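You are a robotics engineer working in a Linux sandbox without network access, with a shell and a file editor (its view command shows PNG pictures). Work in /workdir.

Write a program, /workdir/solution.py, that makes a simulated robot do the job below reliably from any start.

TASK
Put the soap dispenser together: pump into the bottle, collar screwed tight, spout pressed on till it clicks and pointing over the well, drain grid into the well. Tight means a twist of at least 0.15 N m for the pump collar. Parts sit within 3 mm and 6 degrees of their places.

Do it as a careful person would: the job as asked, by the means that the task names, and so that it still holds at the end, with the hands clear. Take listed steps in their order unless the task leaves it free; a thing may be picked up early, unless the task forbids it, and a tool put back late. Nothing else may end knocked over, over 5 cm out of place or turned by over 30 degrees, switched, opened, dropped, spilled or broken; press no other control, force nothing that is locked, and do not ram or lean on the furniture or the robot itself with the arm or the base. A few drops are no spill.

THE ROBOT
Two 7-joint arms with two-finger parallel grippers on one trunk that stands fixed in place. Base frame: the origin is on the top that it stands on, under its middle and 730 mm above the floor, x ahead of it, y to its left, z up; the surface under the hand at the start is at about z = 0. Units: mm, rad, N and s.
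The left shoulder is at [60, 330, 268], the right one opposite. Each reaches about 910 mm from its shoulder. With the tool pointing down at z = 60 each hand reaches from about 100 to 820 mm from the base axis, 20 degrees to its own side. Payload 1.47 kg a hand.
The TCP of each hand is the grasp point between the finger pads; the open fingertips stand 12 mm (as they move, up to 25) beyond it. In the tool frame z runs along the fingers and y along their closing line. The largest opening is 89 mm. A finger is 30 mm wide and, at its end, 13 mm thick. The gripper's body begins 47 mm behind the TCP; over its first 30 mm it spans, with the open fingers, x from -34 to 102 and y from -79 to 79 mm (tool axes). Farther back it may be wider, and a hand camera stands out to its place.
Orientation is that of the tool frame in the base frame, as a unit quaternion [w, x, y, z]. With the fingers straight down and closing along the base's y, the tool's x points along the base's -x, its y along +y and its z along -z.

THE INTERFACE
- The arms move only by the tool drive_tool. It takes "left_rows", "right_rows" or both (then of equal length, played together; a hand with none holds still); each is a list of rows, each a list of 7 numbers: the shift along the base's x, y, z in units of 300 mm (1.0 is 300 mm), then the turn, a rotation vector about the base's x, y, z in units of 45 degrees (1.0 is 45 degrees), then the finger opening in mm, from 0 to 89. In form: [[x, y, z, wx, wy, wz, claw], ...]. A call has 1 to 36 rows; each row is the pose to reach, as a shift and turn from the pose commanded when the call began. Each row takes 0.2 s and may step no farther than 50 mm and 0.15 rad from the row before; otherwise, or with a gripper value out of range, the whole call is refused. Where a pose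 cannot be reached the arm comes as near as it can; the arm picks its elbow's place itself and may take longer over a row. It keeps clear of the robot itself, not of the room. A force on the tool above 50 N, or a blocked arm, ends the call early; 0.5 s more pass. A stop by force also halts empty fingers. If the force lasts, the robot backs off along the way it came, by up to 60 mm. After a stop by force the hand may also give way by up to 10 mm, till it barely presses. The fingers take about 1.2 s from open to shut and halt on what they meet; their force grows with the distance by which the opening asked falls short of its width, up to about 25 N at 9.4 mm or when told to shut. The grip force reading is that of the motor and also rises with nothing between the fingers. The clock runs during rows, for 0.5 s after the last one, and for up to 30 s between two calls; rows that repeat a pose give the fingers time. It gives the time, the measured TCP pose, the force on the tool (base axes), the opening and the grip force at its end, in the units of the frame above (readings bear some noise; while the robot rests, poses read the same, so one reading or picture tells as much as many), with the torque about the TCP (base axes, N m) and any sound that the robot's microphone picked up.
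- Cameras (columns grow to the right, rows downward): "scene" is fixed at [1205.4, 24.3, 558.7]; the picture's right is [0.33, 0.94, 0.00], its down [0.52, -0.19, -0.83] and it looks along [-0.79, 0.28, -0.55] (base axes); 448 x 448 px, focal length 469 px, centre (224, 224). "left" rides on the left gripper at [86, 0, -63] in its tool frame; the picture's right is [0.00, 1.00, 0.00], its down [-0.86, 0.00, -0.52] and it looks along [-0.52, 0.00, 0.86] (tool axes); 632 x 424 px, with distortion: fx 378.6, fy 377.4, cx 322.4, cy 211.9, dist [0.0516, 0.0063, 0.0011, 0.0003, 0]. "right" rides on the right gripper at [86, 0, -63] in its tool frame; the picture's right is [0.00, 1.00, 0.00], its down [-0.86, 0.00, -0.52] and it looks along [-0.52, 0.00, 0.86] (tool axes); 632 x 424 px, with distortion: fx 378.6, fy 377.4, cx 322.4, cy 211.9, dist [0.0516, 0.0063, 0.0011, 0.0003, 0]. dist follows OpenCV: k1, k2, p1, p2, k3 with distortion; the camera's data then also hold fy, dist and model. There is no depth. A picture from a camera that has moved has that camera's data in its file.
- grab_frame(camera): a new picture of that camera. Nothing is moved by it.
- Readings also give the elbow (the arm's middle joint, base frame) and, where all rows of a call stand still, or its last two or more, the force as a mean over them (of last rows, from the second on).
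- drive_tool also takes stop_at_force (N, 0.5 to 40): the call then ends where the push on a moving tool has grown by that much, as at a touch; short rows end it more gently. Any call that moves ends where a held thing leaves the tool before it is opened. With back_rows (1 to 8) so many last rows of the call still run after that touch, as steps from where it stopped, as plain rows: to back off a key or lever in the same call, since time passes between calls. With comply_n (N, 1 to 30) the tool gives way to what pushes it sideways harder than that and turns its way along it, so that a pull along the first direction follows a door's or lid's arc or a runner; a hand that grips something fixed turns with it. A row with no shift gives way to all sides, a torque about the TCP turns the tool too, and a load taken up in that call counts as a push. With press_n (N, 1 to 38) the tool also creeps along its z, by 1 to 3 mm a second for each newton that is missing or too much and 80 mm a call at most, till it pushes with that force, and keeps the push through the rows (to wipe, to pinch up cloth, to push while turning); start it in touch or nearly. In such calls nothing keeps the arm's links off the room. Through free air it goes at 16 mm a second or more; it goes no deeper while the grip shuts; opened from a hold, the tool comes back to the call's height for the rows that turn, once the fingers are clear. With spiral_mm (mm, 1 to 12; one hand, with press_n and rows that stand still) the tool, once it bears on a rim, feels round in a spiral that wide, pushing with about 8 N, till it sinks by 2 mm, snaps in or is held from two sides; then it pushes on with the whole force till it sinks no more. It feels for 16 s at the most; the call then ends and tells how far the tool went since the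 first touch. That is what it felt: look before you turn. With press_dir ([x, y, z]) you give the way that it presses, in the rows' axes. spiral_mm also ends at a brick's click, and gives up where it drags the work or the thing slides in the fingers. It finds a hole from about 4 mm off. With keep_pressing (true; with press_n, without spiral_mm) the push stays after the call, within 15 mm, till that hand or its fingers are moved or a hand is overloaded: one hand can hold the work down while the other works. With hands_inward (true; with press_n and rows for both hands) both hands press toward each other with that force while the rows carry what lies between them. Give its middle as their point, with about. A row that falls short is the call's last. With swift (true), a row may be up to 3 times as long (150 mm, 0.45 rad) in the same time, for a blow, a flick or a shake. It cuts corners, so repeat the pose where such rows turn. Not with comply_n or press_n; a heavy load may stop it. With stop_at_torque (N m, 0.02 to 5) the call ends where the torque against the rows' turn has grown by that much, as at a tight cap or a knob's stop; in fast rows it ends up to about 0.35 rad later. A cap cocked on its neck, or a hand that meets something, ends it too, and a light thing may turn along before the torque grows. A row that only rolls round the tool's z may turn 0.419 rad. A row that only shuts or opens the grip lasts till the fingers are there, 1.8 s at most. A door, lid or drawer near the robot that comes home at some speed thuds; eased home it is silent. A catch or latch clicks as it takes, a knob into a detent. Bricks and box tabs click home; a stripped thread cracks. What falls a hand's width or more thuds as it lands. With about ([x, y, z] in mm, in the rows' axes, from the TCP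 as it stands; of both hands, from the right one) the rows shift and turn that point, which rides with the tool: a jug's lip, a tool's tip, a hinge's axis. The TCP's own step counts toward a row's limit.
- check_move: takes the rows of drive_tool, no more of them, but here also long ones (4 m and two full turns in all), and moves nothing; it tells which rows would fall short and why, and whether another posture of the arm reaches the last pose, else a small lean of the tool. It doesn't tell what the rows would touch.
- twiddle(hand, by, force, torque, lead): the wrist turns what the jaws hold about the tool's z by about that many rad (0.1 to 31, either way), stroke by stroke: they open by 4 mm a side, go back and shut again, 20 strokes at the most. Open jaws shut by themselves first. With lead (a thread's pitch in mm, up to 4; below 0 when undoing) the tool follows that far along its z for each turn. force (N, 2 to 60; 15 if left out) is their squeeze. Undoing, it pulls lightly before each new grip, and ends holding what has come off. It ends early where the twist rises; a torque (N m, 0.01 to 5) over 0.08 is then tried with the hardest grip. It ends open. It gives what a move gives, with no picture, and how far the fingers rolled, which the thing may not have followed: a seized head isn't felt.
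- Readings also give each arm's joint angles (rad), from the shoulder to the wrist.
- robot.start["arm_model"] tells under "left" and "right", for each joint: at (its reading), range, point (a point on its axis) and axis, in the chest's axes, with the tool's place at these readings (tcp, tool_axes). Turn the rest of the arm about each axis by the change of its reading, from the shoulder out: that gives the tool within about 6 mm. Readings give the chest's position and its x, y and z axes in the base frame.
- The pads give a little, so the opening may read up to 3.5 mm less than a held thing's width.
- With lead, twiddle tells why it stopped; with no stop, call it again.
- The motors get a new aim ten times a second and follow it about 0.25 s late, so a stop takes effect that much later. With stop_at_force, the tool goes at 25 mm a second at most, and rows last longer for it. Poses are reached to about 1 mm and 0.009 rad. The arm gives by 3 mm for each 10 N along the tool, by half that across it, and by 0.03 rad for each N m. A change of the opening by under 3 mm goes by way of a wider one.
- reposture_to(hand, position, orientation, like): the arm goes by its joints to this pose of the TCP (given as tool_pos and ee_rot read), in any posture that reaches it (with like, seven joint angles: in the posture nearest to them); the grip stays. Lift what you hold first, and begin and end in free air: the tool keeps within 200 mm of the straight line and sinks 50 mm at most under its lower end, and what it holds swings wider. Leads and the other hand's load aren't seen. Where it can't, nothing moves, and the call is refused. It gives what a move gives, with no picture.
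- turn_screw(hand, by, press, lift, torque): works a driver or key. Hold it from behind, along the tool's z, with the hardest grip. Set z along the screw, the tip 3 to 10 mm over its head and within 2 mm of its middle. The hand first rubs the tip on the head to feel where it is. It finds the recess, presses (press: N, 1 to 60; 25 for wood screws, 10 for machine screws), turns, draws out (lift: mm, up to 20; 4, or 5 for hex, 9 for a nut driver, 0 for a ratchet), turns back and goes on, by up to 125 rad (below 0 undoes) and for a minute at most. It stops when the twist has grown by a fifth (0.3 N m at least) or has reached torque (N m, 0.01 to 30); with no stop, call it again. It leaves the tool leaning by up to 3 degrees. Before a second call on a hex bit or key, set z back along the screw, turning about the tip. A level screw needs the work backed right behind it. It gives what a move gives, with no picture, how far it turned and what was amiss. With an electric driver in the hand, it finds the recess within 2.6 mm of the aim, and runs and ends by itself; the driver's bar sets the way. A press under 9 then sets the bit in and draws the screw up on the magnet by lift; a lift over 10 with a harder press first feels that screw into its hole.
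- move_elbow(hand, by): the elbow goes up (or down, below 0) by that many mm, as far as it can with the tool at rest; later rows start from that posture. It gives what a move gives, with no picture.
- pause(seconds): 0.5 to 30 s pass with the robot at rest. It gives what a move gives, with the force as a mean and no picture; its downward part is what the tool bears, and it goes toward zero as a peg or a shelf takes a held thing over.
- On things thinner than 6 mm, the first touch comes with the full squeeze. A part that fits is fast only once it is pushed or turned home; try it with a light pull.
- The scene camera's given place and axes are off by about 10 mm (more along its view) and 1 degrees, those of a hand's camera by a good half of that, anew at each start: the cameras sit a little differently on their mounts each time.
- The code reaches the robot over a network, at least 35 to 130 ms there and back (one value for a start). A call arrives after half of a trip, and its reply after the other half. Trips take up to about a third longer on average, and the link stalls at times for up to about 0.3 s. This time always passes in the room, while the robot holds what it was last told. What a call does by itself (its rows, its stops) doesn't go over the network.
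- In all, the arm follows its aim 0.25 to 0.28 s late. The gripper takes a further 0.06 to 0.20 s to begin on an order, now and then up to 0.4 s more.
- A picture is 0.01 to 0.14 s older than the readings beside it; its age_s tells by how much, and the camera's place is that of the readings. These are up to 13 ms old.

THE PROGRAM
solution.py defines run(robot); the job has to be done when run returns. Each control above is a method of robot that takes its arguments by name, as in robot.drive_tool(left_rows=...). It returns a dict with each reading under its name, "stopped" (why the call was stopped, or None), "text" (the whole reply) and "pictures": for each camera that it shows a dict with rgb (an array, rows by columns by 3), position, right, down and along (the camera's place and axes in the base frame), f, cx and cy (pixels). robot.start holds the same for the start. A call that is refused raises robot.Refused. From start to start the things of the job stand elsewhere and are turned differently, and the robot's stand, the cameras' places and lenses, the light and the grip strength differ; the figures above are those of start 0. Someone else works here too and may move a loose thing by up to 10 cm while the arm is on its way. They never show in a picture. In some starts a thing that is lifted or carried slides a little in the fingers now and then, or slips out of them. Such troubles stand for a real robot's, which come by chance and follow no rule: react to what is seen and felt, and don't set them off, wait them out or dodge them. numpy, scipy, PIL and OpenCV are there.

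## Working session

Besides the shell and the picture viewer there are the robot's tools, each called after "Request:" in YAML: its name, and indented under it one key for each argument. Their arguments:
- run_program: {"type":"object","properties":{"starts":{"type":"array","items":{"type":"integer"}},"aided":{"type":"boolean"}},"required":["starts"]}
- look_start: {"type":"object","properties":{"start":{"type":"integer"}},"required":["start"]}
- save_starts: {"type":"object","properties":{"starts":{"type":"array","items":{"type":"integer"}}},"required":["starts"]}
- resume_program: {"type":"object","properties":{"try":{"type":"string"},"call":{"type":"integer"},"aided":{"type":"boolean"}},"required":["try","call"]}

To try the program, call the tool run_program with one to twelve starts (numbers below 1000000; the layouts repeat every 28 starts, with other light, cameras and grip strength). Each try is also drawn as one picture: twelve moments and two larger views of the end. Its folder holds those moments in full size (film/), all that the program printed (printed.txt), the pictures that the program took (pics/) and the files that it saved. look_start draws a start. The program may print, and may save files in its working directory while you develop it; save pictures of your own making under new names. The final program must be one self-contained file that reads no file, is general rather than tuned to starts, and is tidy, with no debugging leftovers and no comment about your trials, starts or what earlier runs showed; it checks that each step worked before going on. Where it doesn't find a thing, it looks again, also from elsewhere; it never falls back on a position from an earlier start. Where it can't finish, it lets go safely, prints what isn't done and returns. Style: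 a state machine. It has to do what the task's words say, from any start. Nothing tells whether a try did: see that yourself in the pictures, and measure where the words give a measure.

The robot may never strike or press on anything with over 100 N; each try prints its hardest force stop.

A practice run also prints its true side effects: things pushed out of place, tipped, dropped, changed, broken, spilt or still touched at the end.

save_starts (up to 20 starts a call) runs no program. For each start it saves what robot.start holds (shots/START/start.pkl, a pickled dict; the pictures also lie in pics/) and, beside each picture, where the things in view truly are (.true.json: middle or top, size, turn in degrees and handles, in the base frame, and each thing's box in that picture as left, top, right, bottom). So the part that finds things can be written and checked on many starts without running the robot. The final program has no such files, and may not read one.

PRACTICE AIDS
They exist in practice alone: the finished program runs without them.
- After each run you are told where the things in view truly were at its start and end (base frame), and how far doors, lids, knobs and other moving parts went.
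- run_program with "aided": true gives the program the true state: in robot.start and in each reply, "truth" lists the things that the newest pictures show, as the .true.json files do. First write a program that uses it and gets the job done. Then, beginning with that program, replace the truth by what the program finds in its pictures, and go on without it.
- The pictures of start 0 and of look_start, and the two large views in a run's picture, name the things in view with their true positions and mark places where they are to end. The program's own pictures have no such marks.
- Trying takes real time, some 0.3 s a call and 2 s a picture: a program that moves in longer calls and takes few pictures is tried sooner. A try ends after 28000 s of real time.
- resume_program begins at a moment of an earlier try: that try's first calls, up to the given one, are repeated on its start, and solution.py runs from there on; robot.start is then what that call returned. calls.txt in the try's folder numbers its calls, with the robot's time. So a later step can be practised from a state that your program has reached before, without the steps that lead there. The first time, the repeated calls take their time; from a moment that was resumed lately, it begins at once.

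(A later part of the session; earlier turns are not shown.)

```bash
cd /workdir; cat dev/src/c_vision.py
```

```text
# ---------------------------------------------------------------------------- pictures

ON_TABLE = (30, 30, 0, 0, 0, 30)
MOUNT_DOUBT = (6, 6, 8, 0.6, 0.6, 0.6)


def grown(mask, pixels):
    return cv2.dilate(mask, np.ones((2 * pixels + 1, 2 * pixels + 1), np.uint8))


class View:
    """A picture of the hand camera, with the camera's and the tool's place."""

    def __init__(self, picture, tool, gap, mount):
        self.rgb = cv2.GaussianBlur(np.asarray(picture["rgb"], np.float32), (0, 0), 0.7)
        self.size = np.array(self.rgb.shape[1::-1])
        axes = np.array([picture["right"], picture["down"], picture["along"]], float).T
        self.given = Pose(picture["position"], Rotation.from_matrix(axes).as_matrix())
        self.focal = np.array([picture["f"], picture.get("fy", picture["f"])])
        self.centre = np.array([picture["cx"], picture["cy"]])
        self.lens = np.array(picture.get("dist", np.zeros(5)), float)
        self.tool, self.gap = tool, gap
        self.remount(mount)

    def remount(self, mount):
        self.eye = self.given @ mount
        self.fingers = self.silhouette([self.tool @ box(*b) for b in finger_boxes(self.gap)])

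    def pixels(self, local):
        """Pixels of points given in the camera's frame."""
        x, y = np.clip(local[:, :2] / np.maximum(local[:, 2:], 1.0), -2.5, 2.5).T
        k1, k2, p1, p2, _ = self.lens
        r = x * x + y * y
        gain = 1 + k1 * r + k2 * r * r
        bent = np.c_[x * gain + 2 * p1 * x * y + p2 * (r + 2 * x * x),
                     y * gain + 2 * p2 * x * y + p1 * (r + 2 * y * y)]
        return bent * self.focal + self.centre

    def project(self, points):
        return self.pixels(self.eye.inv() @ points)

    def inside(self, pixels, margin=0):
        return ((pixels >= margin) & (pixels <= self.size - 1 - margin)).all(-1)

    def read(self, image, pixels):
        """The image's values at the pixels, which are rows by columns by 2."""
        where = np.ascontiguousarray(pixels, np.float32)
        return cv2.remap(image, where, None, cv2.INTER_LINEAR, borderMode=cv2.BORDER_REPLICATE)

    def silhouette(self, solids):
        mask = np.zeros(self.rgb.shape[:2], np.uint8)
        for solid in solids:
            corners = np.round(self.project(solid) * 8).astype(np.int32)
            cv2.fillConvexPoly(mask, cv2.convexHull(corners), 1, shift=3)
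        return mask

    def colours(self):
        """For each colour the pixels that a thing of it may show, with the table taken as white."""
        grey = self.rgb.mean(2)
        low, high = np.percentile(grey, [55, 90])
        white = np.median(self.rgb[(grey >= low) & (grey <= high)], axis=0)
        red, green, blue = np.moveaxis(self.rgb / white, 2, 0)
        light = (red + green + blue) / 3
        warm, yellow = (red - green) / (light + 0.1), (green - blue) / (light + 0.1)
        plain = (np.abs(warm) < 0.07) & (np.abs(yellow) < 0.1)
        masks = {"teal": (warm < -0.06) & (yellow > -0.1), "wood": (warm > 0.1) & (yellow > 0.12),
                 "black": plain & (light < 0.5), "pale": plain & (light > 0.5), "metal": plain & (light > 0.3)}
        return {colour: mask.astype(np.uint8) for colour, mask in masks.items()}

    def table(self):
        """The part of the picture that the smooth, pale table top spans."""
        grey = self.rgb.mean(2)
        grain = cv2.blur(np.abs(cv2.blur(grey, (3, 3)) - cv2.blur(grey, (7, 7))), (11, 11))
        pale = self.colours["pale"] > 0
        smooth = pale & (grain < 2 * np.percentile(grain[pale], 25))
        patches, _ = cv2.findContours(smooth.astype(np.uint8), cv2.RETR_EXTERNAL, cv2.CHAIN_APPROX_SIMPLE)
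        patches = [patch for patch in patches if cv2.contourArea(patch) > 2500]
        mask = np.zeros(grey.shape, np.uint8)
        if patches:
            cv2.fillConvexPoly(mask, cv2.convexHull(np.vstack(patches)), 1)
        return grown(mask, 14)

    def covered(self, mask, pixels):
        u, v = np.clip(np.round(pixels), 0, self.size - 1).astype(int).T
        return mask[v, u] > 0


def along_loop(points, pixels, spacing):
    """Evenly spaced points on a closed line, and the line's normals in the picture."""
    steps = np.roll(pixels, -1, 0) - pixels
    lengths = np.linalg.norm(steps, axis=1) + 1e-9
    ends = np.r_[0, np.cumsum(lengths)]
    marks = np.arange(spacing / 2, ends[-1], spacing)
    side = np.searchsorted(ends, marks) - 1
    share = ((marks - ends[side]) / lengths[side])[:, None]
    spots = points[side] * (1 - share) + np.roll(points, -1, 0)[side] * share
    return spots, steps[side, ::-1] * [1, -1] / lengths[side, None]


def model_edges(shape, project, eye, spacing):
    """Points on the outlines and creases that are seen from the eye, in the shape's frame."""
    found = []
    for solid in shape.outlined:
        pixels = project(solid)
        hull = cv2.convexHull(pixels.astype(np.float32), returnPoints=False)[:, 0]
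        found.append(along_loop(solid[hull], pixels[hull], spacing))
    outline_count = sum(len(points) for points, _ in found)
    found += [along_loop(crease, project(crease), spacing) for crease in shape.creases]
    points, normals = (np.vstack(column) for column in zip(*found))
    outline = np.arange(len(points)) < outline_count
    seen = ~shape.hides(points, eye)
    return points[seen], normals[seen], outline[seen]


class Edges:
    """A shape's edges as a view should show them, and the steps in the picture near them."""

    def __init__(self, view, shape, pose, others, reach):
        self.view = view
        eye = view.eye.p
        points, normals, outline = model_edges(
            shape, lambda p: view.project(pose @ p), pose.inv() @ eye, spacing=3)
        placed = pose @ points
        pixels = view.project(placed)
        outmost = outline & ~view.covered(view.silhouette([pose @ s for s in shape.outlined]), pixels + 2.5 * normals)
        wanted = outmost | ~outline | (shape.colour != "teal")
        for other, where in others:
            if np.linalg.norm(where.p - pose.p) < 260:
                wanted[wanted] = ~other.hides(where.inv() @ placed[wanted], where.inv() @ eye, -0.5)
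        usable = wanted & view.inside(pixels, 4) & ~view.covered(grown(view.fingers, 3), pixels)
        self.share_in_view = usable.sum() / max(wanted.sum(), 1)
        self.points, self.normals, self.pixels = points[usable], normals[usable], pixels[usable]
        self.just_inside = (pixels - 3 * normals)[usable & outmost]
        if usable.any():
            self.offsets, self.strengths = self.steps(reach)
        else:
            self.offsets = self.strengths = np.zeros((0, 3))

    def steps(self, reach):
        """The three clearest steps in colour across each edge point."""
        offsets = np.arange(-reach - 1.0, reach + 1.1, 0.5)
        line = self.pixels[:, None] + offsets[None, :, None] * self.normals[:, None]
        sideways = self.normals[:, None, ::-1] * [1, -1]
        profile = sum(self.view.read(self.view.rgb, line + k * sideways) for k in (-1, 0, 1)) / 3
        slope = np.linalg.norm(profile[:, 2:] - profile[:, :-2], axis=2)
        before, here, after = slope[:, :-2], slope[:, 1:-1], slope[:, 2:]
        peaks = np.where((here > before) & (here >= after), here, 0)
        exact = offsets[2:-2] + 0.25 * (before - after) / np.minimum(before - 2 * here + after, -1e-6)
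        best = np.argsort(-peaks, axis=1)[:, :3]
        return np.take_along_axis(exact, best, 1), np.take_along_axis(peaks, best, 1)

    def shift(self, pose, eye):
        """How far each edge point moves across its edge with the shape and the camera so placed."""
        pixels = self.view.pixels(eye.inv() @ pose @ self.points)
        return ((pixels - self.pixels) * self.normals).sum(1)

    def match(self, shift, scale):
        """Each point's distance from its likeliest step, and the trust in that."""
        misses = self.offsets - shift[:, None]
        trust = self.strengths ** 2 / (self.strengths ** 2 + 6.0 ** 2) / (1 + (misses / scale) ** 2)
        best = (trust * np.sqrt(self.strengths)).argmax(1)[:, None]
        return np.take_along_axis(misses, best, 1)[:, 0], np.take_along_axis(trust, best, 1)[:, 0]

    def support(self):
        """The share of the edge points that the picture bears out."""
        hits = ((np.abs(self.offsets) < 1.2) & (self.strengths > 4)).any(1)
        return hits.sum() / max(len(hits), 25)


def fit(views, shape, pose, doubt, others=(), reaches=(10, 5, 3, 2), axes=None, mount=None):
    """Moves the shape until its edges lie on those of the pictures.

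    doubt is how far it may be off along and about the axes (0 holds it). With a mount the
    camera's seat on the hand is fitted too. Gives the pose and the mount.
    """
    doubts = np.r_[doubt, MOUNT_DOUBT if mount else np.zeros(6)].astype(float)
    free = np.nonzero(doubts)[0]
    axes = np.kron(np.eye(2), np.eye(3) if axes is None else axes)

    def placed(values):
        seat = mount and mount.nudged(values[6:])
        return pose.nudged(axes @ values[:6]), seat

    def shifts(edges, values):
        where, seat = placed(values)
        return [e.shift(where, e.view.given @ seat if seat else e.view.eye) for e in edges]

    values = np.zeros(12)
    for reach in reaches:
        edges = [Edges(view, shape, placed(values)[0], others, reach) for view in views]
        now = np.concatenate(shifts(edges, values))
        slopes = np.array([np.concatenate(shifts(edges, values + 0.01 * np.eye(12)[k])) - now
                           for k in free]).T / 0.01
        for scale in reach * np.array([0.6, 0.45, 0.35, 0.25]):
            matches = [e.match(s, scale) for e, s in zip(edges, shifts(edges, values))]
            misses, trust = (np.concatenate(column) for column in zip(*matches))
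            weighted = slopes.T * trust / max(scale, 1.0) ** 2
            stiffness = 1 / doubts[free] ** 2
            values[free] += np.linalg.solve(weighted @ slopes + np.diag(stiffness),
                                            weighted @ misses - stiffness * values[free])
        if mount:
            for view in views:
                view.remount(placed(values)[1])
    return placed(values)


def credit(view, shape, pose, others=()):
    """How well the view shows the shape at that pose, from 0 to 1."""
    edges = Edges(view, shape, pose, others, 2)
    colour = view.covered(view.colours[shape.colour], edges.just_inside).sum() / max(len(edges.just_inside), 1)
    return edges.support() * min(1.0, colour / 0.5) * min(1.0, edges.share_in_view / 0.5)


def direction_maps(view, allowed, xs, ys, z):
    """For eight directions, where the picture laid out on the plane at z has an edge across it."""
    cell = xs[1] - xs[0]
    plane = np.stack(np.broadcast_arrays(xs[None, :], ys[:, None], z), axis=-1)
    pixels = view.project(plane.reshape(-1, 3)).reshape(len(ys), len(xs), 2)
    blur = 0.4 * cell * view.focal[0] / max(view.eye.p[2] - z, 50)
    flat = view.read(cv2.GaussianBlur(view.rgb, (0, 0), blur), pixels)
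    slope = (cv2.Sobel(flat, -1, 1, 0) + 1j * cv2.Sobel(flat, -1, 0, 1)) / 4
    tensor = (slope ** 2).sum(2)
    field = tensor / (np.abs(tensor) + 14.0 ** 2) * view.read(allowed, pixels) * view.inside(pixels, 2)
    answers = [np.maximum((field * np.exp(-1j * np.pi * k / 4)).real, 0).astype(np.float32) for k in range(8)]
    maps = np.array([cv2.blur(cv2.dilate(answer ** 2, np.ones((2, 2))), (2, 2), anchor=(0, 0)) for answer in answers])
    return maps - 0.7 * maps.mean(0)


def candidates(view, shape, rest, centre, span, others, count=5):
    """The likeliest poses of a shape that rests so, within span (x, y) of the centre."""
    extent = np.linalg.norm((rest @ shape.corners)[:, :2], axis=1).max()
    cell = np.clip(extent / 36, 1.5, 3.0)
    margin = int(extent / cell) + 2
    xs, ys = (c + cell * np.arange(-int(s / cell) - margin, int(s / cell) + margin + 1) for c, s in zip(centre, span))

    def from_above(points):
        points = rest @ points
        return points[:, :2] * 400 / (400 - points[:, 2:])

    points, normals, _ = model_edges(shape, from_above, rest.inv() @ (400 * UP), spacing=cell)
    chosen = np.linspace(0, len(points) - 1, 90).astype(int)
    points, across = rest @ points[chosen], np.degrees(np.arctan2(*normals[chosen].T[::-1]))
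    levels = np.round(points[:, 2] / 6)
    taken = view.silhouette([where @ solid for other, where in others for solid in other.solids]) | view.fingers
    allowed = grown(view.colours[shape.colour], 3) & (1 - grown(taken, 3))
    if shape.colour not in ("teal", "wood"):
        allowed &= view.table
    maps = {level: direction_maps(view, allowed.astype(np.float32), xs, ys, points[levels == level, 2].mean())
            for level in set(levels)}
    period = shape.period if abs(rest.R[2, 2]) > 0.999 else 360
    rows, columns = len(ys) - 2 * margin, len(xs) - 2 * margin
    best, best_yaw = np.zeros((2, rows, columns), np.float32)
    for yaw in np.arange(0, max(period, 1), 5):
        score = np.zeros_like(best)
        cells = np.round((points @ turn("z", yaw).T)[:, :2] / cell).astype(int) + margin
        for (i, j), level, direction in zip(cells, levels, np.round((across + yaw) / 22.5).astype(int) % 8):
            score += maps[level][direction, j:j + rows, i:i + columns]
        best_yaw[score > best] = yaw
        best = np.maximum(best, score)
    peaks = np.argwhere((best == cv2.dilate(best, np.ones((7, 7)))) & (best > 0.08 * len(points)))
    peaks = sorted(peaks, key=lambda peak: -best[tuple(peak)])[:count]
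    return [Pose((xs[i + margin], ys[j + margin], 0), turn("z", best_yaw[j, i])) @ rest for j, i in peaks]


def detect(view, shape, rests, centre, span, others=()):
    """The best pose of the shape in the view and its credit."""
    found = [(0.0, None)]
    for rest in rests:
        for pose in candidates(view, shape, rest, centre, span, others):
            pose, _ = fit([view], shape, pose, ON_TABLE, others, reaches=(6, 4, 2))
            found.append((credit(view, shape, pose, others), pose))
    return max(found, key=lambda entry: entry[0])
```

```bash
cd /workdir; cat dev/src/d_arm.py dev/src/e_plan.py
```

```text
# ---------------------------------------------------------------------------- the arm

OPEN = 89.0
SHOULDER = np.array([60.0, 330.0, 268.0])
CAMERA = np.array([86.0, 0.0, -64.0])
SIGHT = np.array([-0.517, 0.0, 0.856])
DOWN = np.diag([1.0, -1.0, -1.0])


def aimed(heading, lean=0.0, side=0.0):
    """Tool axes: fingers down, the camera on the side of heading, leaning toward it by lean."""
    return turn("z", heading) @ turn("x", side) @ turn("y", -lean) @ DOWN


def heading_of(R):
    return wrap(np.degrees(np.arctan2(R[1, 1], R[0, 1])) + 90)


def viewpoint(target, heading, lean, distance):
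    """The tool's pose from which the camera looks at the target from that distance."""
    R = aimed(heading, lean)
    return Pose(target - R @ (CAMERA + distance * SIGHT), R)


def between(start, end, share):
    """A pose on the way; the wrist rolls through heading 0, never across its end stop."""
    first, last = heading_of(start.R), heading_of(end.R)
    a, b = turn("z", -first) @ start.R, turn("z", -last) @ end.R
    swing = Rotation.from_rotvec(share * Rotation.from_matrix(b @ a.T).as_rotvec()).as_matrix()
    return Pose(start.p + share * (end.p - start.p), turn("z", first + share * (last - first)) @ swing @ a)


def quaternion(R):
    return np.roll(Rotation.from_matrix(R).as_quat(), 1).tolist()


def tool_pose(reply, hand):
    axes = Rotation.from_quat(np.roll(reply[hand + "_ee_rot"], -1)).as_matrix()
    return Pose(reply[hand + "_tool_pos"], axes)


def row(origin, pose, opening):
    step = origin.step_to(pose)
    return [*(step[:3] / 300).tolist(), *(step[3:] / 45).tolist(), float(opening)]


class Arm:
    """The left arm and its camera. tool is the measured pose, aim the commanded one."""

    def __init__(self, robot):
        self.robot = robot
        self.mount = Pose()
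        self.opening = OPEN
        self.sounds = ""
        self.take(robot.start)
        self.aim = self.tool

    def take(self, reply):
        self.reply = reply
        self.tool = tool_pose(reply, "left")
        self.gap = reply["left_finger_gap"]
        self.force = np.array(reply.get("left_mean force", reply["left_contact_force"]))
        self.torque = np.array(reply["left_ft_torque"])
        self.sounds += "".join(line for line in reply["text"].splitlines() if line.startswith("heard"))
        return reply

    def reposture(self, pose):
        """Goes to the pose with the elbow up and the wrist in the middle of its range."""
        self.take(self.robot.reposture_to(hand="left", position=pose.p.tolist(),
                                          orientation=quaternion(pose.R), like=[0, 0.3, 0, 1.5, 0, 1.2, 0]))
        self.aim = pose

    def play(self, poses, **options):
        """Runs through the poses, one a row. Gives why it was stopped, or None."""
        while poses:
            count = 1
            while count < min(len(poses), 36) and np.linalg.norm(self.aim.step_to(poses[count])[3:]) < 170:
                count += 1
            batch, poses = poses[:count], poses[count:]
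            rows = [row(self.aim, pose, self.opening) for pose in batch]
            reply = self.take(self.robot.drive_tool(left_rows=rows, **options))
            short = "out of reach" in reply["text"]
            self.aim = self.tool if reply["stopped"] or short or "press_n" in options else batch[-1]
            if reply["stopped"] or short:
                return reply["stopped"] or "out of reach"
        return None

    def line(self, start, end, step):
        swing = max(np.linalg.norm(start.step_to(end)[3:]), abs(heading_of(end.R) - heading_of(start.R)))
        count = max(1, int(np.ceil(max(np.linalg.norm(end.p - start.p) / step, swing / 6))))
        return [between(start, end, k / count) for k in range(1, count + 1)]

    def go(self, *stops, step=30.0, hold=2, **options):
        poses = []
        for stop in stops:
            poses += self.line(poses[-1] if poses else self.aim, stop, step)
        return self.play(poses + poses[-1:] * hold, **options)

    def settle(self, goal, within=0.3):
        """Moves on until the measured pose is the goal."""
        for _ in range(3):
            miss = self.tool.step_to(goal)
            if np.linalg.norm(miss[:3]) < within and np.linalg.norm(miss[3:]) < 0.4:
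                break
            self.go(self.aim.nudged(miss), step=8)

    def lower(self, goal, force=4.0, step=5.0):
        """Feels its way down to the goal, righting its course in stages. True if it touched."""
        for _ in range(8):
            miss = self.tool.step_to(goal)
            if miss[2] > -0.7:
                break
            miss[2] = max(miss[2], min(0.7 * miss[2], -8))
            if self.go(self.aim.nudged(miss), step=step, hold=0, stop_at_force=force):
                return True
        return False

    def set_fingers(self, opening):
        self.opening = opening
        self.play([self.aim] * 3)

    def twiddle(self, turns, torque):
        """Screws on what is between the fingers. Gives why it stopped, or None."""
        reply = self.take(self.robot.twiddle(hand="left", by=2 * np.pi * turns, force=20, torque=torque, lead=PITCH))
        self.aim, self.opening = self.tool, self.gap
        roll = -np.degrees(reply["left_joint angles"][6])
        self.play([self.aim.nudged(np.r_[0, 0, 0, roll * share * UP]) for share in np.linspace(0, 1, 25)])
        return reply["stopped"]

    def park_right(self):
        """Lifts the right hand out of the left one's way."""
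        start = tool_pose(self.robot.start, "right")
        if start.p[1] > -200:
            raised = Pose((*start.p[:2], 420), start.R)
            poses = self.line(start, raised, 30) + self.line(raised, Pose((380, -230, 420), start.R), 30)
            self.take(self.robot.drive_tool(right_rows=[row(start, pose, OPEN) for pose in poses]))

    def look(self):
        picture = self.robot.grab_frame(camera="left")["pictures"]["left"]
        return View(picture, self.tool, self.gap, self.mount)


# ---------------------------------------------------------------------------- planning

STRETCH = 643.0
HAND_BOXES = [((-29, 29), (-52, 52), (-62, -47)), ((-35, 35), (-52, 52), (-80, -62)),
              ((-38, 38), (-52, 52), (-185, -80)),
              ((-60, 60), (-60, 60), (-300, -185)), ((-57, -30), (-16, 16), (-124, -80)),
              ((72, 111), (-23, 23), (-105, -62)), ((30, 95), (-23, 23), (-130, -85)),
              ((-8, 8), (-88, 88), (-92, -42))]
HAND_CORNERS = np.vstack([box(*b) for b in HAND_BOXES])


@dataclasses.dataclass(frozen=True, eq=False)
class Part:
    """A part to be fitted, and how it is held and put in its place."""

    name: str
    shape: Shape
    seat: Pose          # its place when let go, in the dispenser's frame
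    entry: float        # how far above that place it first may touch
    floor: float        # the height on it that the fingertips stay above
    width: float
    lift: float
    lean: float         # the hand's preferred lean
    skews: tuple        # how far the closing line may turn from its y; () if it is round


PARTS = (
    Part("pump", PUMP, Pose((NECK_X, 0, NECK_TOP - FLANGE)), FLANGE, FLANGE + 2, 14, 102, 8, ()),
    Part("collar", COLLAR, Pose((NECK_X, 0, 103)), 45, 0, 36, 12, 0, ()),
    Part("spout", SPOUT, Pose((NECK_X, 0, 138)), 10, 0, 26, 12, 0, (0, -12, 12, -22, 22)),
    Part("grid", GRID, Pose((WELL_X, 0, WELL_FLOOR)), 30, 10.3, 22, 12, -20, (0,)),
)


def cloud_of(things):
    return np.vstack([pose @ shape.cloud for shape, pose in things])


def stretch(tool):
    """How far the wrist is from the shoulder with the tool so."""
    flange = tool @ (0, 0, -247) - SHOULDER
    along = flange @ tool.R[:, 2]
    return np.hypot(along, np.sqrt(flange @ flange - along ** 2) - 76)


def azimuth(point):
    return np.degrees(np.arctan2(*(point - SHOULDER)[1::-1]))


def within_reach(tool):
    """The pose, with the fingers leaning outward as far as is needed to reach it."""
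    axis = turn("z", azimuth(tool.p)) @ [0, -2, 0]
    for _ in range(25):
        if stretch(tool) > STRETCH - 8:
            tool = tool.nudged(np.r_[0, 0, 0, axis])
    return tool


def clearance(tool, opening, cloud):
    """The hand's distance, up to 20, from the cloud and, but for its fingers, from the table."""
    inner = opening / 2
    fingers = [((-16, 16), (inner, inner + 14), (-30, fingertip(opening))),
               ((-16, 16), (inner, inner + 31), (-60, fingertip(opening) - 45))]
    low, high = np.moveaxis(np.array(HAND_BOXES + fingers, float), 2, 0)
    local = tool.inv() @ cloud
    local[:, 1] = np.abs(local[:, 1])
    local = local[((local > low.min(0) - 20) & (local < high.max(0) + 20)).all(1), None]
    beyond = np.maximum(np.maximum(low - local, local - high), 0)
    return min(np.sqrt(np.einsum("ijk,ijk->ij", beyond, beyond).min(initial=400)), (tool @ HAND_CORNERS)[:, 2].min())


def strain(tools, opening, cloud):
    """How awkward these poses of the tool are; infinite if one can't be taken."""
    reach = max(stretch(tool) for tool in tools)
    roll = max(abs(wrap(heading_of(tool.R) - azimuth(tool.p))) for tool in tools)
    if reach > STRETCH or roll > 140:
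        return np.inf
    room = min(clearance(tool, opening, cloud) for tool in tools)
    if room < 3:
        return np.inf
    return max(reach - STRETCH + 20, 0) + max(roll - 100, 0) / 2 + roll / 20 + 3 * max(16 - room, 0)


def grasp_pose(part, pose, heading, lean, side=0.0, offset=0.0):
    """The tool's pose for holding an upright part as low as the fingertips may go."""
    R = aimed(heading, lean, side)
    rise = 2.5 + 8 * abs(R[2, 2]) + 16 * abs(R[2, 0]) + offset * R[2, 0] + (part.width / 2 + 7) * abs(R[2, 1])
    point = pose @ (0, 0, part.floor + rise)
    return Pose(point - R @ (offset, 0, fingertip(part.width) - 8), R)


def grasps(part, pose):
    """Poses of the tool that hold the part, each with its cost."""
    if part.skews:
        headings = [(pose.yaw + half + skew, abs(skew) + half / 20) for half in (0, 180) for skew in part.skews]
    else:
        headings = [(heading, 0) for heading in range(-150, 151, 10)]
    sides = (0, -3, 3, -6, 6) if part.skews else (0,)
    for (heading, cost), lean, side, offset in itertools.product(headings, range(-32, 33, 4), sides, (0, -6, 6)):
        yield (cost + abs(lean - part.lean) + 6 * abs(side) + 3 * abs(offset),
               grasp_pose(part, pose, heading, lean, side, offset))


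def way_out(part, tool):
    """The poses by which the hand comes to a grasp, from the grasp upward."""
    straight = [tool, tool.shifted(part.lift * UP)]
    return straight + [within_reach(straight[1].shifted(z * UP)) for z in (25, 60)]


def way_in(part, tool, dispenser):
    """The poses by which the held part comes to its place, from that place upward."""
    hover = tool.shifted((part.entry + 10) * UP)
    if part.shape is not GRID:
        return [tool, hover]
    past_nozzle = hover.shifted(dispenser.R @ (35, 0, 15))
    return [tool, hover, past_nozzle]


def best_seat(part, grip, dispenser, cloud):
    """The part's place, turned as suits the hand that holds it so, and the cost of that."""
    yaws = np.arange(0, 360, part.shape.period or 15)
    options = []
    for yaw in yaws:
        seat = dispenser @ part.seat @ Pose(R=turn("z", yaw))
        tool = seat @ grip.inv()
        options.append((strain(way_in(part, tool, dispenser), part.width + 12, cloud), seat))
    return min(options, key=lambda option: option[0])


def best_grasp(part, pose, dispenser, cloud):
    """The easiest pose of the tool from which the part can be lifted and fitted, or None."""
    best, lowest, seat_costs = None, np.inf, {}
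    for cost, tool in sorted(grasps(part, pose), key=lambda option: option[0]):
        if cost >= lowest:
            break
        cost += strain(way_out(part, tool), part.width + 22, cloud)
        if cost < lowest:
            grip = tool.inv() @ pose
            key = tuple(np.round(grip.R[:, 2] if part.shape.period == 0 else grip.R.ravel(), 2))
            if key not in seat_costs:
                seat_costs[key] = best_seat(part, grip, dispenser, cloud)[0]
            cost += seat_costs[key]
        if cost < lowest:
            best, lowest = tool, cost
    return best
```

```bash
cd /workdir; cat dev/src/f_job.py dev/debug.py dev/off.py
```

```text
# ---------------------------------------------------------------------------- the job

OVERVIEWS = [viewpoint(np.array([x, y, 0.0]), heading, lean, distance) for x, y, heading, lean, distance in (
    (660, 360, 0, 22, 400), (660, 100, 0, 22, 400), (690, 230, 0, 30, 300),
    (660, -60, -30, 25, 360), (660, 540, 20, 25, 360), (560, 230, 0, 5, 400))]
SEEN = 0.6


class Setback(Exception):
    """A step did not work out."""


class Job:
    """The state machine: each state is a method that returns the next one."""

    def __init__(self, robot):
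        self.arm = Arm(robot)
        self.todo = list(PARTS)
        self.loose = {}     # shape: its pose on the table
        self.fitted = {}    # shape: its pose in the dispenser's frame
        self.grip = None    # the held part's pose in the tool's frame
        self.seat = None    # where the held part is to go, in the dispenser's frame
        self.setbacks = 0

    def run(self):
        state = self.prepare
        while state:
            try:
                state = state()
            except Setback as trouble:
                print("Setback:", trouble)
                state = self.recover

    # ------------------------------------------------------------ what is known

    @property
    def part(self):
        return self.todo[0]

    @property
    def dispenser(self):
        return self.loose[DISPENSER]

    def others(self, shape=None):
        """All known things but this one, each as shape and pose."""
        things = list(self.loose.items()) + [(s, self.dispenser @ pose) for s, pose in self.fitted.items()]
        return [(s, pose) for s, pose in things if s is not shape]

    def blockers(self, shape):
        held = [(self.part.shape, self.arm.tool @ self.grip)] if self.grip else []
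        return self.others(shape) + held

    def refresh(self, view, shape):
        """Measures a loose thing anew. False if the view doesn't show it near its known place."""
        others = self.blockers(shape)
        doubt = ON_TABLE if shape.period else (30, 30, 0, 0, 0, 0)
        pose, _ = fit([view], shape, self.loose[shape], doubt, others)
        if credit(view, shape, pose, others) < SEEN:
            return False
        self.loose[shape] = pose
        return True

    def measure_grip(self, view):
        """Measures how the part lies in the fingers."""
        shape, others = self.part.shape, self.others()
        pose, _ = fit([view], shape, view.tool @ self.grip, (1, 0.2, 1, 0.3, 1.5, 0.3), others, axes=view.tool.R)
        self.grip = view.tool.inv() @ pose

    def measure_fitted(self, view, shape):
        """Measures a part on the dispenser; gives its credit."""
        others = self.others(shape)
        doubt = (1, 1, 3, 1, 1, 10 if shape.period else 0)
        pose, _ = fit([view], shape, self.dispenser @ self.fitted[shape], doubt, others)
        self.fitted[shape] = self.dispenser.inv() @ pose
        return credit(view, shape, pose, others)

    # ------------------------------------------------------------ moves

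    def travel(self, goal):
        """Up over all things, across, and down to the goal."""
        arm = self.arm
        top = max([(pose @ shape.corners)[:, 2].max() for shape, pose in self.others()], default=170)
        hang = 28.0
        if self.grip:
            hang = max(hang, *(-(self.grip @ self.part.shape.corners @ pose.R[2]).min() for pose in (arm.aim, goal)))
        ends = [within_reach(Pose((*pose.p[:2], max(pose.p[2], top + hang + 15)), pose.R)) for pose in (arm.aim, goal)]
        stopped = arm.go(*ends)
        if not stopped and ends[1].p[2] > goal.p[2] + 1:
            stopped = arm.go(goal, step=5, stop_at_force=5)
        if stopped:
            raise Setback("the way was blocked: " + stopped)

    def ease_posture(self):
        """Brings the elbow back up if it has drifted round."""
        joints = self.arm.reply["left_joint angles"]
        if max(abs(joints[0]), abs(joints[2])) > 1.2:
            self.travel(OVERVIEWS[0])
            self.arm.reposture(OVERVIEWS[0])

    # ------------------------------------------------------------ states

    def prepare(self):
        self.arm.park_right()
        self.arm.reposture(OVERVIEWS[0])
        return self.calibrate

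    def calibrate(self):
        """Finds the camera's true seat on the hand from views of the dispenser."""
        arm = self.arm
        for overview in OVERVIEWS:
            self.travel(overview)
            views = [arm.look()]
            score, pose = detect(views[0], DISPENSER, [Pose()], (650, overview.p[1]), (170, 280))
            if score > 0.5:
                break
        else:
            raise Setback("the dispenser was not found")
        mount = Pose()
        for x, z, heading, lean, distance in ((0, 50, -90, 15, 300), (-30, 70, -85, 0, 240), (-30, 70, 0, 0, 240),
                                              (-30, 70, 85, 0, 240), (0, 50, 90, 15, 300)):
            self.travel(within_reach(viewpoint(pose @ (x, 0, z), heading, lean, distance)))
            views.append(arm.look())
            views[-1].remount(mount)
            pose, mount = fit(views, DISPENSER, pose, ON_TABLE, reaches=(22, 14, 8, 4), mount=mount)
        pose, mount = fit(views, DISPENSER, pose, ON_TABLE, reaches=(4, 3, 2, 2), mount=mount)
        if min(credit(view, DISPENSER, pose) for view in views) < SEEN:
            raise Setback("the views of the dispenser don't agree")
        arm.mount, self.loose[DISPENSER] = mount, pose
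        return self.survey

    def survey(self):
        """Finds all things that are still loose."""
        wanted = [DISPENSER, HOLDER] + [part.shape for part in self.todo if part.shape is not PUMP]
        wanted.sort(key=lambda shape: shape is SPOUT)
        scores = dict.fromkeys(wanted, 0.0)
        self.loose = {DISPENSER: self.dispenser}
        for number, overview in enumerate(OVERVIEWS):
            self.travel(overview)
            view = self.arm.look()
            for shape in wanted:
                score, pose = detect(view, shape, [Pose()], (650, overview.p[1]), (170, 280), self.others(shape))
                if score > max(scores[shape], SEEN):
                    scores[shape], self.loose[shape] = score, pose
            if number > 0 and min(scores.values()) > 0.7:
                break
        if not all(scores.values()):
            raise Setback("not all things were found")
        if self.part.shape is PUMP:
            self.loose[PUMP] = self.loose[HOLDER] @ Pose((0, 0, HOLDER_TOP - FLANGE))
        return self.pick

    def pick(self):
        arm, part, shape = self.arm, self.part, self.part.shape
        self.ease_posture()
        planned = self.loose[shape]
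        grasp = best_grasp(part, planned, self.dispenser, cloud_of(self.others(shape)))
        if grasp is None:
            raise Setback("there is no room to take the " + part.name)
        grip = grasp.inv() @ planned
        arm.opening = part.width + 22
        for height in ((70, 45) if shape is PUMP else (75, 25)):
            grasp = self.loose[shape] @ grip.inv()
            hover = within_reach(grasp.shifted(height * UP))
            if height > 60:
                self.travel(hover)
            elif arm.go(hover, step=5, stop_at_force=4):
                raise Setback("something is in the way to the " + part.name)
            if not self.refresh(arm.look(), shape):
                raise Setback("the %s is not where it was" % part.name)
        grasp = self.loose[shape] @ grip.inv()
        if arm.lower(grasp):
            raise Setback("the fingers met something at the " + part.name)
        arm.settle(grasp, within=0.6)
        arm.set_fingers(0)
        if abs(arm.gap - part.width) > 3:
            raise Setback("the fingers did not close on the " + part.name)
        self.grip = arm.tool.inv() @ self.loose.pop(shape)
        self.grip.p[1] -= (self.grip @ (0, 0, part.floor))[1]
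        arm.go(*way_out(part, arm.aim)[1:], step=10)
        return self.carry

    def carry(self):
        """Brings the held part over its place and lines it up."""
        arm, part = self.arm, self.part
        _, seat = best_seat(part, self.grip, self.dispenser, cloud_of(self.others()))
        self.seat = self.dispenser.inv() @ seat
        self.travel(way_in(part, seat @ self.grip.inv(), self.dispenser)[-1])
        for _ in range(2):
            view = arm.look()
            self.measure_grip(view)
            if not self.refresh(view, DISPENSER):
                raise Setback("the dispenser is not where it was")
            hover = way_in(part, self.dispenser @ self.seat @ self.grip.inv(), self.dispenser)[1]
            if arm.go(arm.aim.nudged(arm.tool.step_to(hover)), step=4, stop_at_force=4):
                raise Setback("something is in the way of the " + part.name)
            arm.settle(hover)
        return self.insert

    def insert(self):
        arm, part = self.arm, self.part
        goal = self.dispenser @ self.seat @ self.grip.inv()
        touched = arm.lower(goal.shifted(3 * UP), force=3, step=2) or arm.lower(goal.shifted(-3 * UP), force=3, step=1)
        short = arm.tool.p[2] - goal.p[2]
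        if short > 3 and part.shape is not SPOUT:
            raise Setback("the %s stopped %.0f mm short" % (part.name, short))
        return self.press if part.shape is SPOUT else self.release

    def press(self):
        """Presses the spout down until it clicks."""
        arm = self.arm
        for _ in range(14):
            if "snap" in arm.sounds or arm.force[2] > 14:
                break
            arm.go(arm.aim.shifted(-1.0 * UP), hold=1)
        arm.aim = arm.aim
        return self.release

    def release(self):
        arm, part = self.arm, self.part
        self.fitted[part.shape] = self.dispenser.inv() @ arm.tool @ self.grip
        self.grip = None
        arm.set_fingers(part.width + 12)
        way = way_in(part, arm.aim, self.dispenser)
        arm.go(*way[1:] if part.shape is GRID else [arm.aim.shifted(50 * UP)], step=8)
        return self.inspect

    def inspect(self):
        arm, part = self.arm, self.part
        arm.set_fingers(OPEN if part.shape is not GRID else 60)
        view = arm.look()
        self.refresh(view, DISPENSER)
        self.measure_fitted(view, part.shape)
        if part.shape is COLLAR:
            return self.screw
        return self.advance

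    def screw(self):
        arm, part = self.arm, self.part
        for turns in (3.3, 1.2, 1.2, 1.2):
            collar = self.dispenser @ Pose((NECK_X, 0, self.fitted[COLLAR].p[2]))
            grasp = grasp_pose(part, collar, azimuth(collar.p), 0)
            arm.opening = 54
            arm.go(grasp.shifted(50 * UP))
            arm.lower(grasp)
            arm.settle(grasp, within=0.5)
            stopped = arm.twiddle(turns, 0.25)
            self.fitted[COLLAR] = self.fitted[COLLAR].shifted((arm.tool.p[2] - grasp.p[2]) * UP)
            if stopped:
                arm.set_fingers(0)
                for _ in range(8):
                    arm.go(arm.aim.nudged(np.r_[0, 0, -0.3, 0, 0, -1.5]), hold=1)
                arm.set_fingers(54)
            arm.go(arm.aim.shifted(55 * UP), step=8)
            view = arm.look()
            self.refresh(view, DISPENSER)
            self.measure_fitted(view, COLLAR)
            if stopped:
                break
        return self.advance

    def advance(self):
        self.todo.pop(0)
        self.arm.sounds = ""
        return self.pick if self.todo else self.finish

    def recover(self):
        self.setbacks += 1
        if self.grip or self.setbacks > 2:
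            return self.finish
        self.arm.go(self.arm.aim.shifted(40 * UP), step=8)
        return self.survey if DISPENSER in self.loose else self.calibrate

    def finish(self):
        self.arm.opening = OPEN
        self.travel(OVERVIEWS[0])
        if self.todo:
            print("Not done:", ", ".join(part.name for part in self.todo))
        return None


def run(robot):
    Job(robot).run()


# ==== practice only: logging ====
import pickle as _pk, time as _tm, traceback as _tb
np.set_printoptions(precision=2, suppress=True, linewidth=220)
_L = open('log.txt', 'w', buffering=1); _S = dict(n=0, truth={}, state='', job=None)
_TN = {'soap dispenser': DISPENSER, 'pump holder': HOLDER, 'pump collar': COLLAR, 'pump spout': SPOUT, 'drain grid': GRID, 'soap pump': PUMP}
_NM = {v: k for k, v in _TN.items()}
def _log(*a): print(*a, file=_L)
def _ps(p): return '%s yaw %.1f tilt %.1f' % (p.p, p.yaw, p.tilt) if p else None
def _tr(shape):
    t = _S['truth'].get(_NM[shape])
    if not t: return ''
    c = np.array(t['centre'][:2], float)
    if shape is SPOUT and t['tilt'] < 20: c -= 22.5 * turn('z', t['yaw'])[:2, 0]
    return ' TRUE %s z%s yaw %s tilt %s' % (c, t['foot_top_z'], t['yaw'], t['tilt'])
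class _Robot:
    def __init__(s, r): s._r = r; s.start = r.start; s.Refused = r.Refused; s.k = 0
    def __getattr__(s, name):
        f = getattr(s._r, name)
        def call(**kw):
            s.k += 1; rep = f(**kw)
            if name == 'grab_frame':
                _S['truth'] = {t['name']: t for t in rep.get('truth') or []}; _S['n'] += 1; j = _S['job']
                d = dict(rep['pictures'][kw['camera']]); d['rep'] = {k: v for k, v in j.arm.reply.items() if k not in ('pictures', 'arm_model')}; d['truth'] = rep.get('truth')
                pk = lambda p: p and (p.p, p.R)
                d['job'] = dict(mount=pk(j.arm.mount), grip=pk(j.grip), loose={_NM[k]: pk(v) for k, v in j.loose.items()}, fitted={_NM[k]: pk(v) for k, v in j.fitted.items()}, part=j.todo and j.part.name, state=_S['state'])
                nm = 'v%02d_%s_%s' % (_S['n'], j.part.name if j.todo else 'end', _S['state']); _pk.dump(d, open(nm + '.pkl', 'wb')); _log('  #%d look' % s.k, nm)
            elif 'left_tool_pos' in rep:
                t = tool_pose(rep, 'left'); ex = [l for l in rep['text'].split('\n') if l and not l.startswith(('left_', 'right_', 'chest', 'time', 'stopped'))]
                _log('  #%d %s%s t%.0f' % (s.k, name[:5], len(kw.get('left_rows', [])) or '', rep['time']), t.p, 'h%.1f l%.1f' % (heading_of(t.R), np.degrees(np.arcsin(t.R[2, 0]))), 'F', rep.get('left_mean force', rep['left_contact_force']), 'Tz', rep['left_ft_torque'][2], 'gap', rep['left_finger_gap'], rep['left_gripper_force'], 'J', np.round(rep['left_joint angles'], 1), (rep['stopped'] or '')[:70], ex or '')
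            return rep
        return call
def _wrap(name, after):
    f = getattr(Job, name)
    def g(self, *a, **k):
        r = f(self, *a, **k); after(self, r, *a); return r
    setattr(Job, name, g)
_cr = credit
def credit(view, shape, pose, others=()):
    _S['credit'] = c = _cr(view, shape, pose, others); return c
_wrap('refresh', lambda j, r, v, sh: _log('    refresh', _NM[sh], bool(r), 'credit %.2f' % _S['credit'], _ps(j.loose.get(sh)), _tr(sh)))
_wrap('measure_fitted', lambda j, r, v, sh, *a: _log('    fitted', _NM[sh], r, _ps(j.fitted[sh]), 'world', (j.dispenser @ j.fitted[sh]).p, _tr(sh)))
_wrap('measure_grip', lambda j, r, v: _log('    grip', r, j.grip.p, 'axis', j.grip.R[:, 2] * 57.3, 'credit %.2f' % _cr(v, j.part.shape, v.tool @ j.grip, j.others()), 'world', _ps(v.tool @ j.grip), _tr(j.part.shape)))
_wrap('calibrate', lambda j, r: _log('    mount', Pose().step_to(j.arm.mount), _ps(j.dispenser), _tr(DISPENSER)))
_wrap('survey', lambda j, r: [_log('    found', _NM[s], _ps(p)) for s, p in j.loose.items()])
def _state(name):
    f = getattr(Job, name)
    def g(self):
        _S['state'] = name; _log('==', name, self.part.name if self.todo else '', 'real %.0f' % (_tm.time() - _S['t0']))
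        try: return f(self)
        except Setback as e: _log('!! SETBACK', e); raise
    setattr(Job, name, g)
import inspect as _in
for _n, _f in list(vars(Job).items()):
    if callable(_f) and _n in 'prepare calibrate survey pick carry insert press release inspect screw tighten advance recover finish set_down review point regrasp unscrew give_up'.split(): _state(_n)
def run(robot):
    _S['t0'] = _tm.time(); _S['job'] = j = Job(_Robot(robot))
    try: j.run()
    except Exception: _log(_tb.format_exc()); print(_tb.format_exc()[-600:])
    _log('end real %.0f' % (_tm.time() - _S['t0']))
import sys,glob,pickle,time,json,os
os.environ.setdefault('OMP_NUM_THREADS','1')
src=''.join(open(f).read() for f in sorted(glob.glob('/workdir/dev/src/[a-y]_*.py')))
exec(compile(src,'sol','exec'))
np.set_printoptions(precision=2,suppress=True,linewidth=200)
def qmat(q): return Rotation.from_quat([q[1],q[2],q[3],q[0]]).as_matrix()
M4=Pose().nudged(np.r_[-3.6,-3.2,3.0,np.degrees([-7.9e-3,-7.3e-3,-3.5e-3])])
def load(f,mount=M4):
    p=pickle.load(open(f,'rb'))
    if 'pictures' in p: rep=p; p=p['pictures']['left']
    else: rep=p['rep']
    v=View(p,Pose(rep['left_tool_pos'],qmat(rep['left_ee_rot'])),rep['left_finger_gap'],mount); v.raw=p['rgb']; v.truth=p.get('truth'); v.name=f; return v
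def V(r,*ns): return [load(f'runs/{r}_start4/{n}.pkl') for n in ns]
def P(x,y,yaw,z=0): return Pose((x,y,z),turn('z',yaw))
def overlay(v,items,size=(632,424),crop=True,fingers=False):
    es=[Edges(v,s,p,o,2) for s,p,o in items]
    q=np.vstack([e.pixels for e in es]) if es else np.zeros((0,2))
    if crop and len(q): lo=q.min(0)-12; hi=q.max(0)+12; Z=min(size[0]/(hi-lo)[0],size[1]/(hi-lo)[1])
    else: lo=np.zeros(2); Z=size[0]/632
    A=np.array([[Z,0,-lo[0]*Z],[0,Z,-lo[1]*Z]])
    im=cv2.warpAffine(v.raw,A,size,flags=cv2.INTER_CUBIC)
    for e in es:
        hit=((np.abs(e.offsets)<1.2)&(e.strengths>4)).any(1)
        for p,h in zip(e.pixels,hit): cv2.circle(im,tuple(np.round((p-lo)*Z).astype(int).tolist()),1,(0,255,0) if h else (255,0,0),-1)
    if fingers:
        m=cv2.warpAffine(v.fingers*255,A,size)>127
        cs,_=cv2.findContours(m.astype(np.uint8),cv2.RETR_LIST,cv2.CHAIN_APPROX_NONE); cv2.drawContours(im,cs,-1,(255,255,0),1)
    cv2.putText(im,'/'.join(v.name.split('/')[-2:])+' '+' '.join('%.2f'%e.support() for e in es),(3,12),0,.42,(255,255,0),1)
    return im
def sheet(ims,out,cols=3):
    ims=list(ims)
    while len(ims)%cols: ims.append(ims[0]*0)
    cv2.imwrite(out,np.vstack([np.hstack(ims[k:k+cols]) for k in range(0,len(ims),cols)])[:,:,::-1])
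def cal13(s):
    a=pickle.load(open('dev/cal13.pkl','rb'))[s]; return Pose(a[0],a[1]),Pose(a[2],a[3])
NAMES={'soap dispenser':DISPENSER,'pump holder':HOLDER,'pump collar':COLLAR,'pump spout':SPOUT,'drain grid':GRID}
def tpose(t):
    q=P(*t['centre'][:2],t['yaw'],t['foot_top_z'][0])
    return q@Pose((-22.5,0,0)) if t['name']=='pump spout' else q
def layout(s):
    T={}
    for c in ('scene','left','right'):
        for t in json.load(open(f'shots/{s}/pics/000_{c}.true.json'))['things']: T[t['name']]=t
    return T
def lean_of(R): return np.degrees(np.arcsin(R[2,0]))
```

```bash
cd /workdir; grep -v "^  #.* drive\|^  #.* twidd" runs/014_start1/log.txt | cut -c1-260 | tail -75; ls runs/014_start1 runs/014_start0
```

```text
    found pump holder [652.72  99.44   0.  ] yaw 82.8 tilt 0.0
    found drain grid [732.72 371.65   0.  ] yaw 87.8 tilt 0.0
    found pump spout [722.79 155.88   0.  ] yaw 85.5 tilt 0.0
    found pump collar [607.48 -42.04   0.  ] yaw 1.0 tilt 0.0
    found soap pump [652.72  99.44   6.  ] yaw 82.8 tilt 0.0
== pick pump real 66
  #23 look v09_pump_pick
    refresh soap pump True credit 0.91 [652.41  99.19   6.  ] yaw 82.8 tilt 0.0  TRUE [653.  99.] z[6.0, 139.0] yaw 83.0 tilt 0
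  #25 look v10_pump_pick
    refresh soap pump True credit 0.88 [652.38  99.15   6.  ] yaw 82.8 tilt 0.0  TRUE [653.  99.] z[6.0, 139.0] yaw 83.0 tilt 0
== carry pump real 92
  #34 look v11_pump_carry
    grip None [-13.98   0.03 120.41] axis [  7.56  -0.13 -56.8 ] credit 0.78 world [622.15 279.27 113.73] yaw 98.2 tilt 0.7  TRUE [622. 279.] z[113.0, 246.0] yaw 98.0 tilt 0
    refresh soap dispenser True credit 0.96 [612.73 335.68   0.  ] yaw 98.2 tilt 0.0  TRUE [613. 336.] z[0.0, 105.0] yaw 98.0 tilt 0
  #39 look v12_pump_carry
    grip None [-12.8    0.27 120.76] axis [  6.89  -0.07 -56.88] credit 0.75 world [621.92 276.56 115.12] yaw 98.5 tilt 0.9  TRUE [621. 277.] z[115.0, 248.0] yaw 98.0 tilt 1
    refresh soap dispenser True credit 0.98 [612.63 335.49   0.  ] yaw 98.1 tilt 0.0  TRUE [613. 336.] z[0.0, 105.0] yaw 98.0 tilt 0
== insert pump real 112
== release pump real 129
== inspect pump real 132
  #52 look v13_pump_inspect
    refresh soap dispenser True credit 1.00 [612.74 335.6    0.  ] yaw 98.1 tilt 0.0  TRUE [613. 336.] z[0.0, 105.0] yaw 98.0 tilt 0
    fitted soap pump 0.9 [-57.67   0.38  16.07] yaw 0.0 tilt 0.5 world [620.51 278.46  16.07]  TRUE [621. 278.] z[15.0, 148.0] yaw 98.0 tilt 0
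== advance pump real 135
== pick collar real 135
  #55 look v14_collar_pick
    refresh pump collar True credit 1.00 [607.58 -42.11   0.  ] yaw 1.0 tilt 0.0  TRUE [608. -42.] z[0.0, 17.0] yaw 76.0 tilt 0
  #57 look v15_collar_pick
    refresh pump collar True credit 0.95 [607.21 -41.78   0.  ] yaw 1.0 tilt 0.0  TRUE [608. -42.] z[0.0, 17.0] yaw 76.0 tilt 0
== carry collar real 156
  #67 look v16_collar_carry
    grip None [ 1.55  0.03 25.99] axis [ -0.29  -0.13 -57.3 ] credit 0.98 world [620.19 277.01 158.7 ] yaw 22.8 tilt 0.2  TRUE [620. 277.] z[157.0, 175.0] yaw 98.0 tilt 0
    refresh soap dispenser True credit 0.99 [612.47 335.53   0.  ] yaw 98.1 tilt 0.0  TRUE [613. 336.] z[0.0, 105.0] yaw 98.0 tilt 0
  #72 look v17_collar_carry
    grip None [ 1.83 -0.05 25.95] axis [ -0.36  -0.15 -57.3 ] credit 0.98 world [621.17 278.25 157.55] yaw 22.8 tilt 0.2  TRUE [621. 278.] z[156.0, 173.0] yaw 98.0 tilt 0
    refresh soap dispenser True credit 0.99 [612.42 335.38   0.  ] yaw 98.1 tilt 0.0  TRUE [613. 336.] z[0.0, 105.0] yaw 98.0 tilt 0
== insert collar real 177
== release collar real 189
== inspect collar real 193
  #84 look v18_collar_inspect
    refresh soap dispenser True credit 0.99 [612.2  335.15   0.  ] yaw 98.2 tilt 0.0  TRUE [613. 336.] z[0.0, 105.0] yaw 98.0 tilt 0
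    fitted pump collar 0.7311827956989247 [-57.87  -0.72 103.81] yaw -74.9 tilt 0.3 world [621.15 277.97 103.81]  TRUE [621. 278.] z[103.0, 120.0] yaw 98.0 tilt 0
== screw collar real 196
  #92 look v19_collar_screw
    refresh soap dispenser True credit 0.99 [611.98 335.16   0.  ] yaw 98.2 tilt 0.0  TRUE [612. 336.] z[0.0, 105.0] yaw 98.0 tilt 0
    fitted pump collar 0.8817204301075269 [-57.95  -0.75  95.14] yaw -74.9 tilt 0.4 world [620.96 277.9   95.14]  TRUE [621. 278.] z[94.0, 111.0] yaw 119.0 tilt 0
  #113 look v20_collar_screw
    refresh soap dispenser True credit 0.99 [611.83 335.19   0.  ] yaw 98.0 tilt 0.0  TRUE [612. 335.] z[0.0, 105.0] yaw 98.0 tilt 0
    fitted pump collar 0.9010989010989011 [-57.97  -0.65  94.71] yaw -74.9 tilt 0.6 world [620.55 277.88  94.71]  TRUE [621. 278.] z[94.0, 111.0] yaw 88.0 tilt 0
== advance collar real 367
== pick spout real 367
  #116 look v21_spout_pick
    refresh pump spout False credit 0.56 [722.79 155.88   0.  ] yaw 85.5 tilt 0.0  TRUE [722.43 156.55] z[0.0, 24.0] yaw 86.0 tilt 0
!! SETBACK the spout is not where it was
== recover spout real 377
== survey spout real 379
  #119 look v22_spout_survey
  #121 look v23_spout_survey
    found soap dispenser [611.74 335.83   0.  ] yaw 98.0 tilt 0.0
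    found pump holder [652.56  99.43   0.  ] yaw 82.8 tilt 0.0
    found drain grid [732.33 371.96   0.  ] yaw 87.9 tilt 0.0
    found pump spout [721.8  156.17   0.  ] yaw 85.9 tilt 0.0
== pick spout real 393
  #124 look v24_spout_pick
    refresh pump spout True credit 0.76 [722.35 155.96   0.  ] yaw 86.1 tilt 0.0  TRUE [722.43 156.55] z[0.0, 24.0] yaw 86.0 tilt 0
  #126 look v25_spout_pick
    refresh pump spout True credit 0.60 [722.2  155.81   0.  ] yaw 86.1 tilt 0.0  TRUE [722.43 156.55] z[0.0, 24.0] yaw 86.0 tilt 0
== carry spout real 416
  #136 look v26_spout_carry
    grip None [ 4.91  0.16 30.04] axis [-15.58   0.24 -55.14] credit 0.81 world [619.74 278.96 159.74] yaw 97.9 tilt 0.3  TRUE [620.13 278.72] z[159.0, 183.0] yaw 98.0 tilt 0
    refresh soap dispenser False credit 0.55 [611.74 335.83   0.  ] yaw 98.0 tilt 0.0  TRUE [612. 335.] z[0.0, 105.0] yaw 98.0 tilt 0
!! SETBACK the dispenser is not where it was
== recover spout real 423
== finish spout real 423
end real 427
runs/014_start0:
calls.txt
film
film.png
log.txt
pics
printed.txt
solution.py
v01_pump_calibrate.pkl
v02_pump_calibrate.pkl
v03_pump_calibrate.pkl
v04_pump_calibrate.pkl
v05_pump_calibrate.pkl
v06_pump_calibrate.pkl
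v07_pump_survey.pkl
v08_pump_survey.pkl
v09_pump_pick.pkl
v10_pump_pick.pkl
v11_pump_carry.pkl
v12_pump_carry.pkl
v13_pump_inspect.pkl
v14_collar_pick.pkl
v15_collar_pick.pkl
v16_collar_carry.pkl
v17_collar_carry.pkl
v18_collar_inspect.pkl
v19_collar_screw.pkl
v20_collar_screw.pkl
v21_spout_pick.pkl
v22_spout_pick.pkl
v23_spout_carry.pkl
v24_spout_carry.pkl
v25_spout_inspect.pkl
v26_grid_pick.pkl
v27_grid_pick.pkl

runs/014_start1:
calls.txt
film
film.png
log.txt
pics
printed.txt
solution.py
v01_pump_calibrate.pkl
v02_pump_calibrate.pkl
v03_pump_calibrate.pkl
v04_pump_calibrate.pkl
v05_pump_calibrate.pkl
v06_pump_calibrate.pkl
v07_pump_survey.pkl
v08_pump_survey.pkl
v09_pump_pick.pkl
v10_pump_pick.pkl
v11_pump_carry.pkl
v12_pump_carry.pkl
v13_pump_inspect.pkl
v14_collar_pick.pkl
v15_collar_pick.pkl
v16_collar_carry.pkl
v17_collar_carry.pkl
v18_collar_inspect.pkl
v19_collar_screw.pkl
v20_collar_screw.pkl
v21_spout_pick.pkl
v22_spout_survey.pkl
v23_spout_survey.pkl
v24_spout_pick.pkl
v25_spout_pick.pkl
v26_spout_carry.pkl
```

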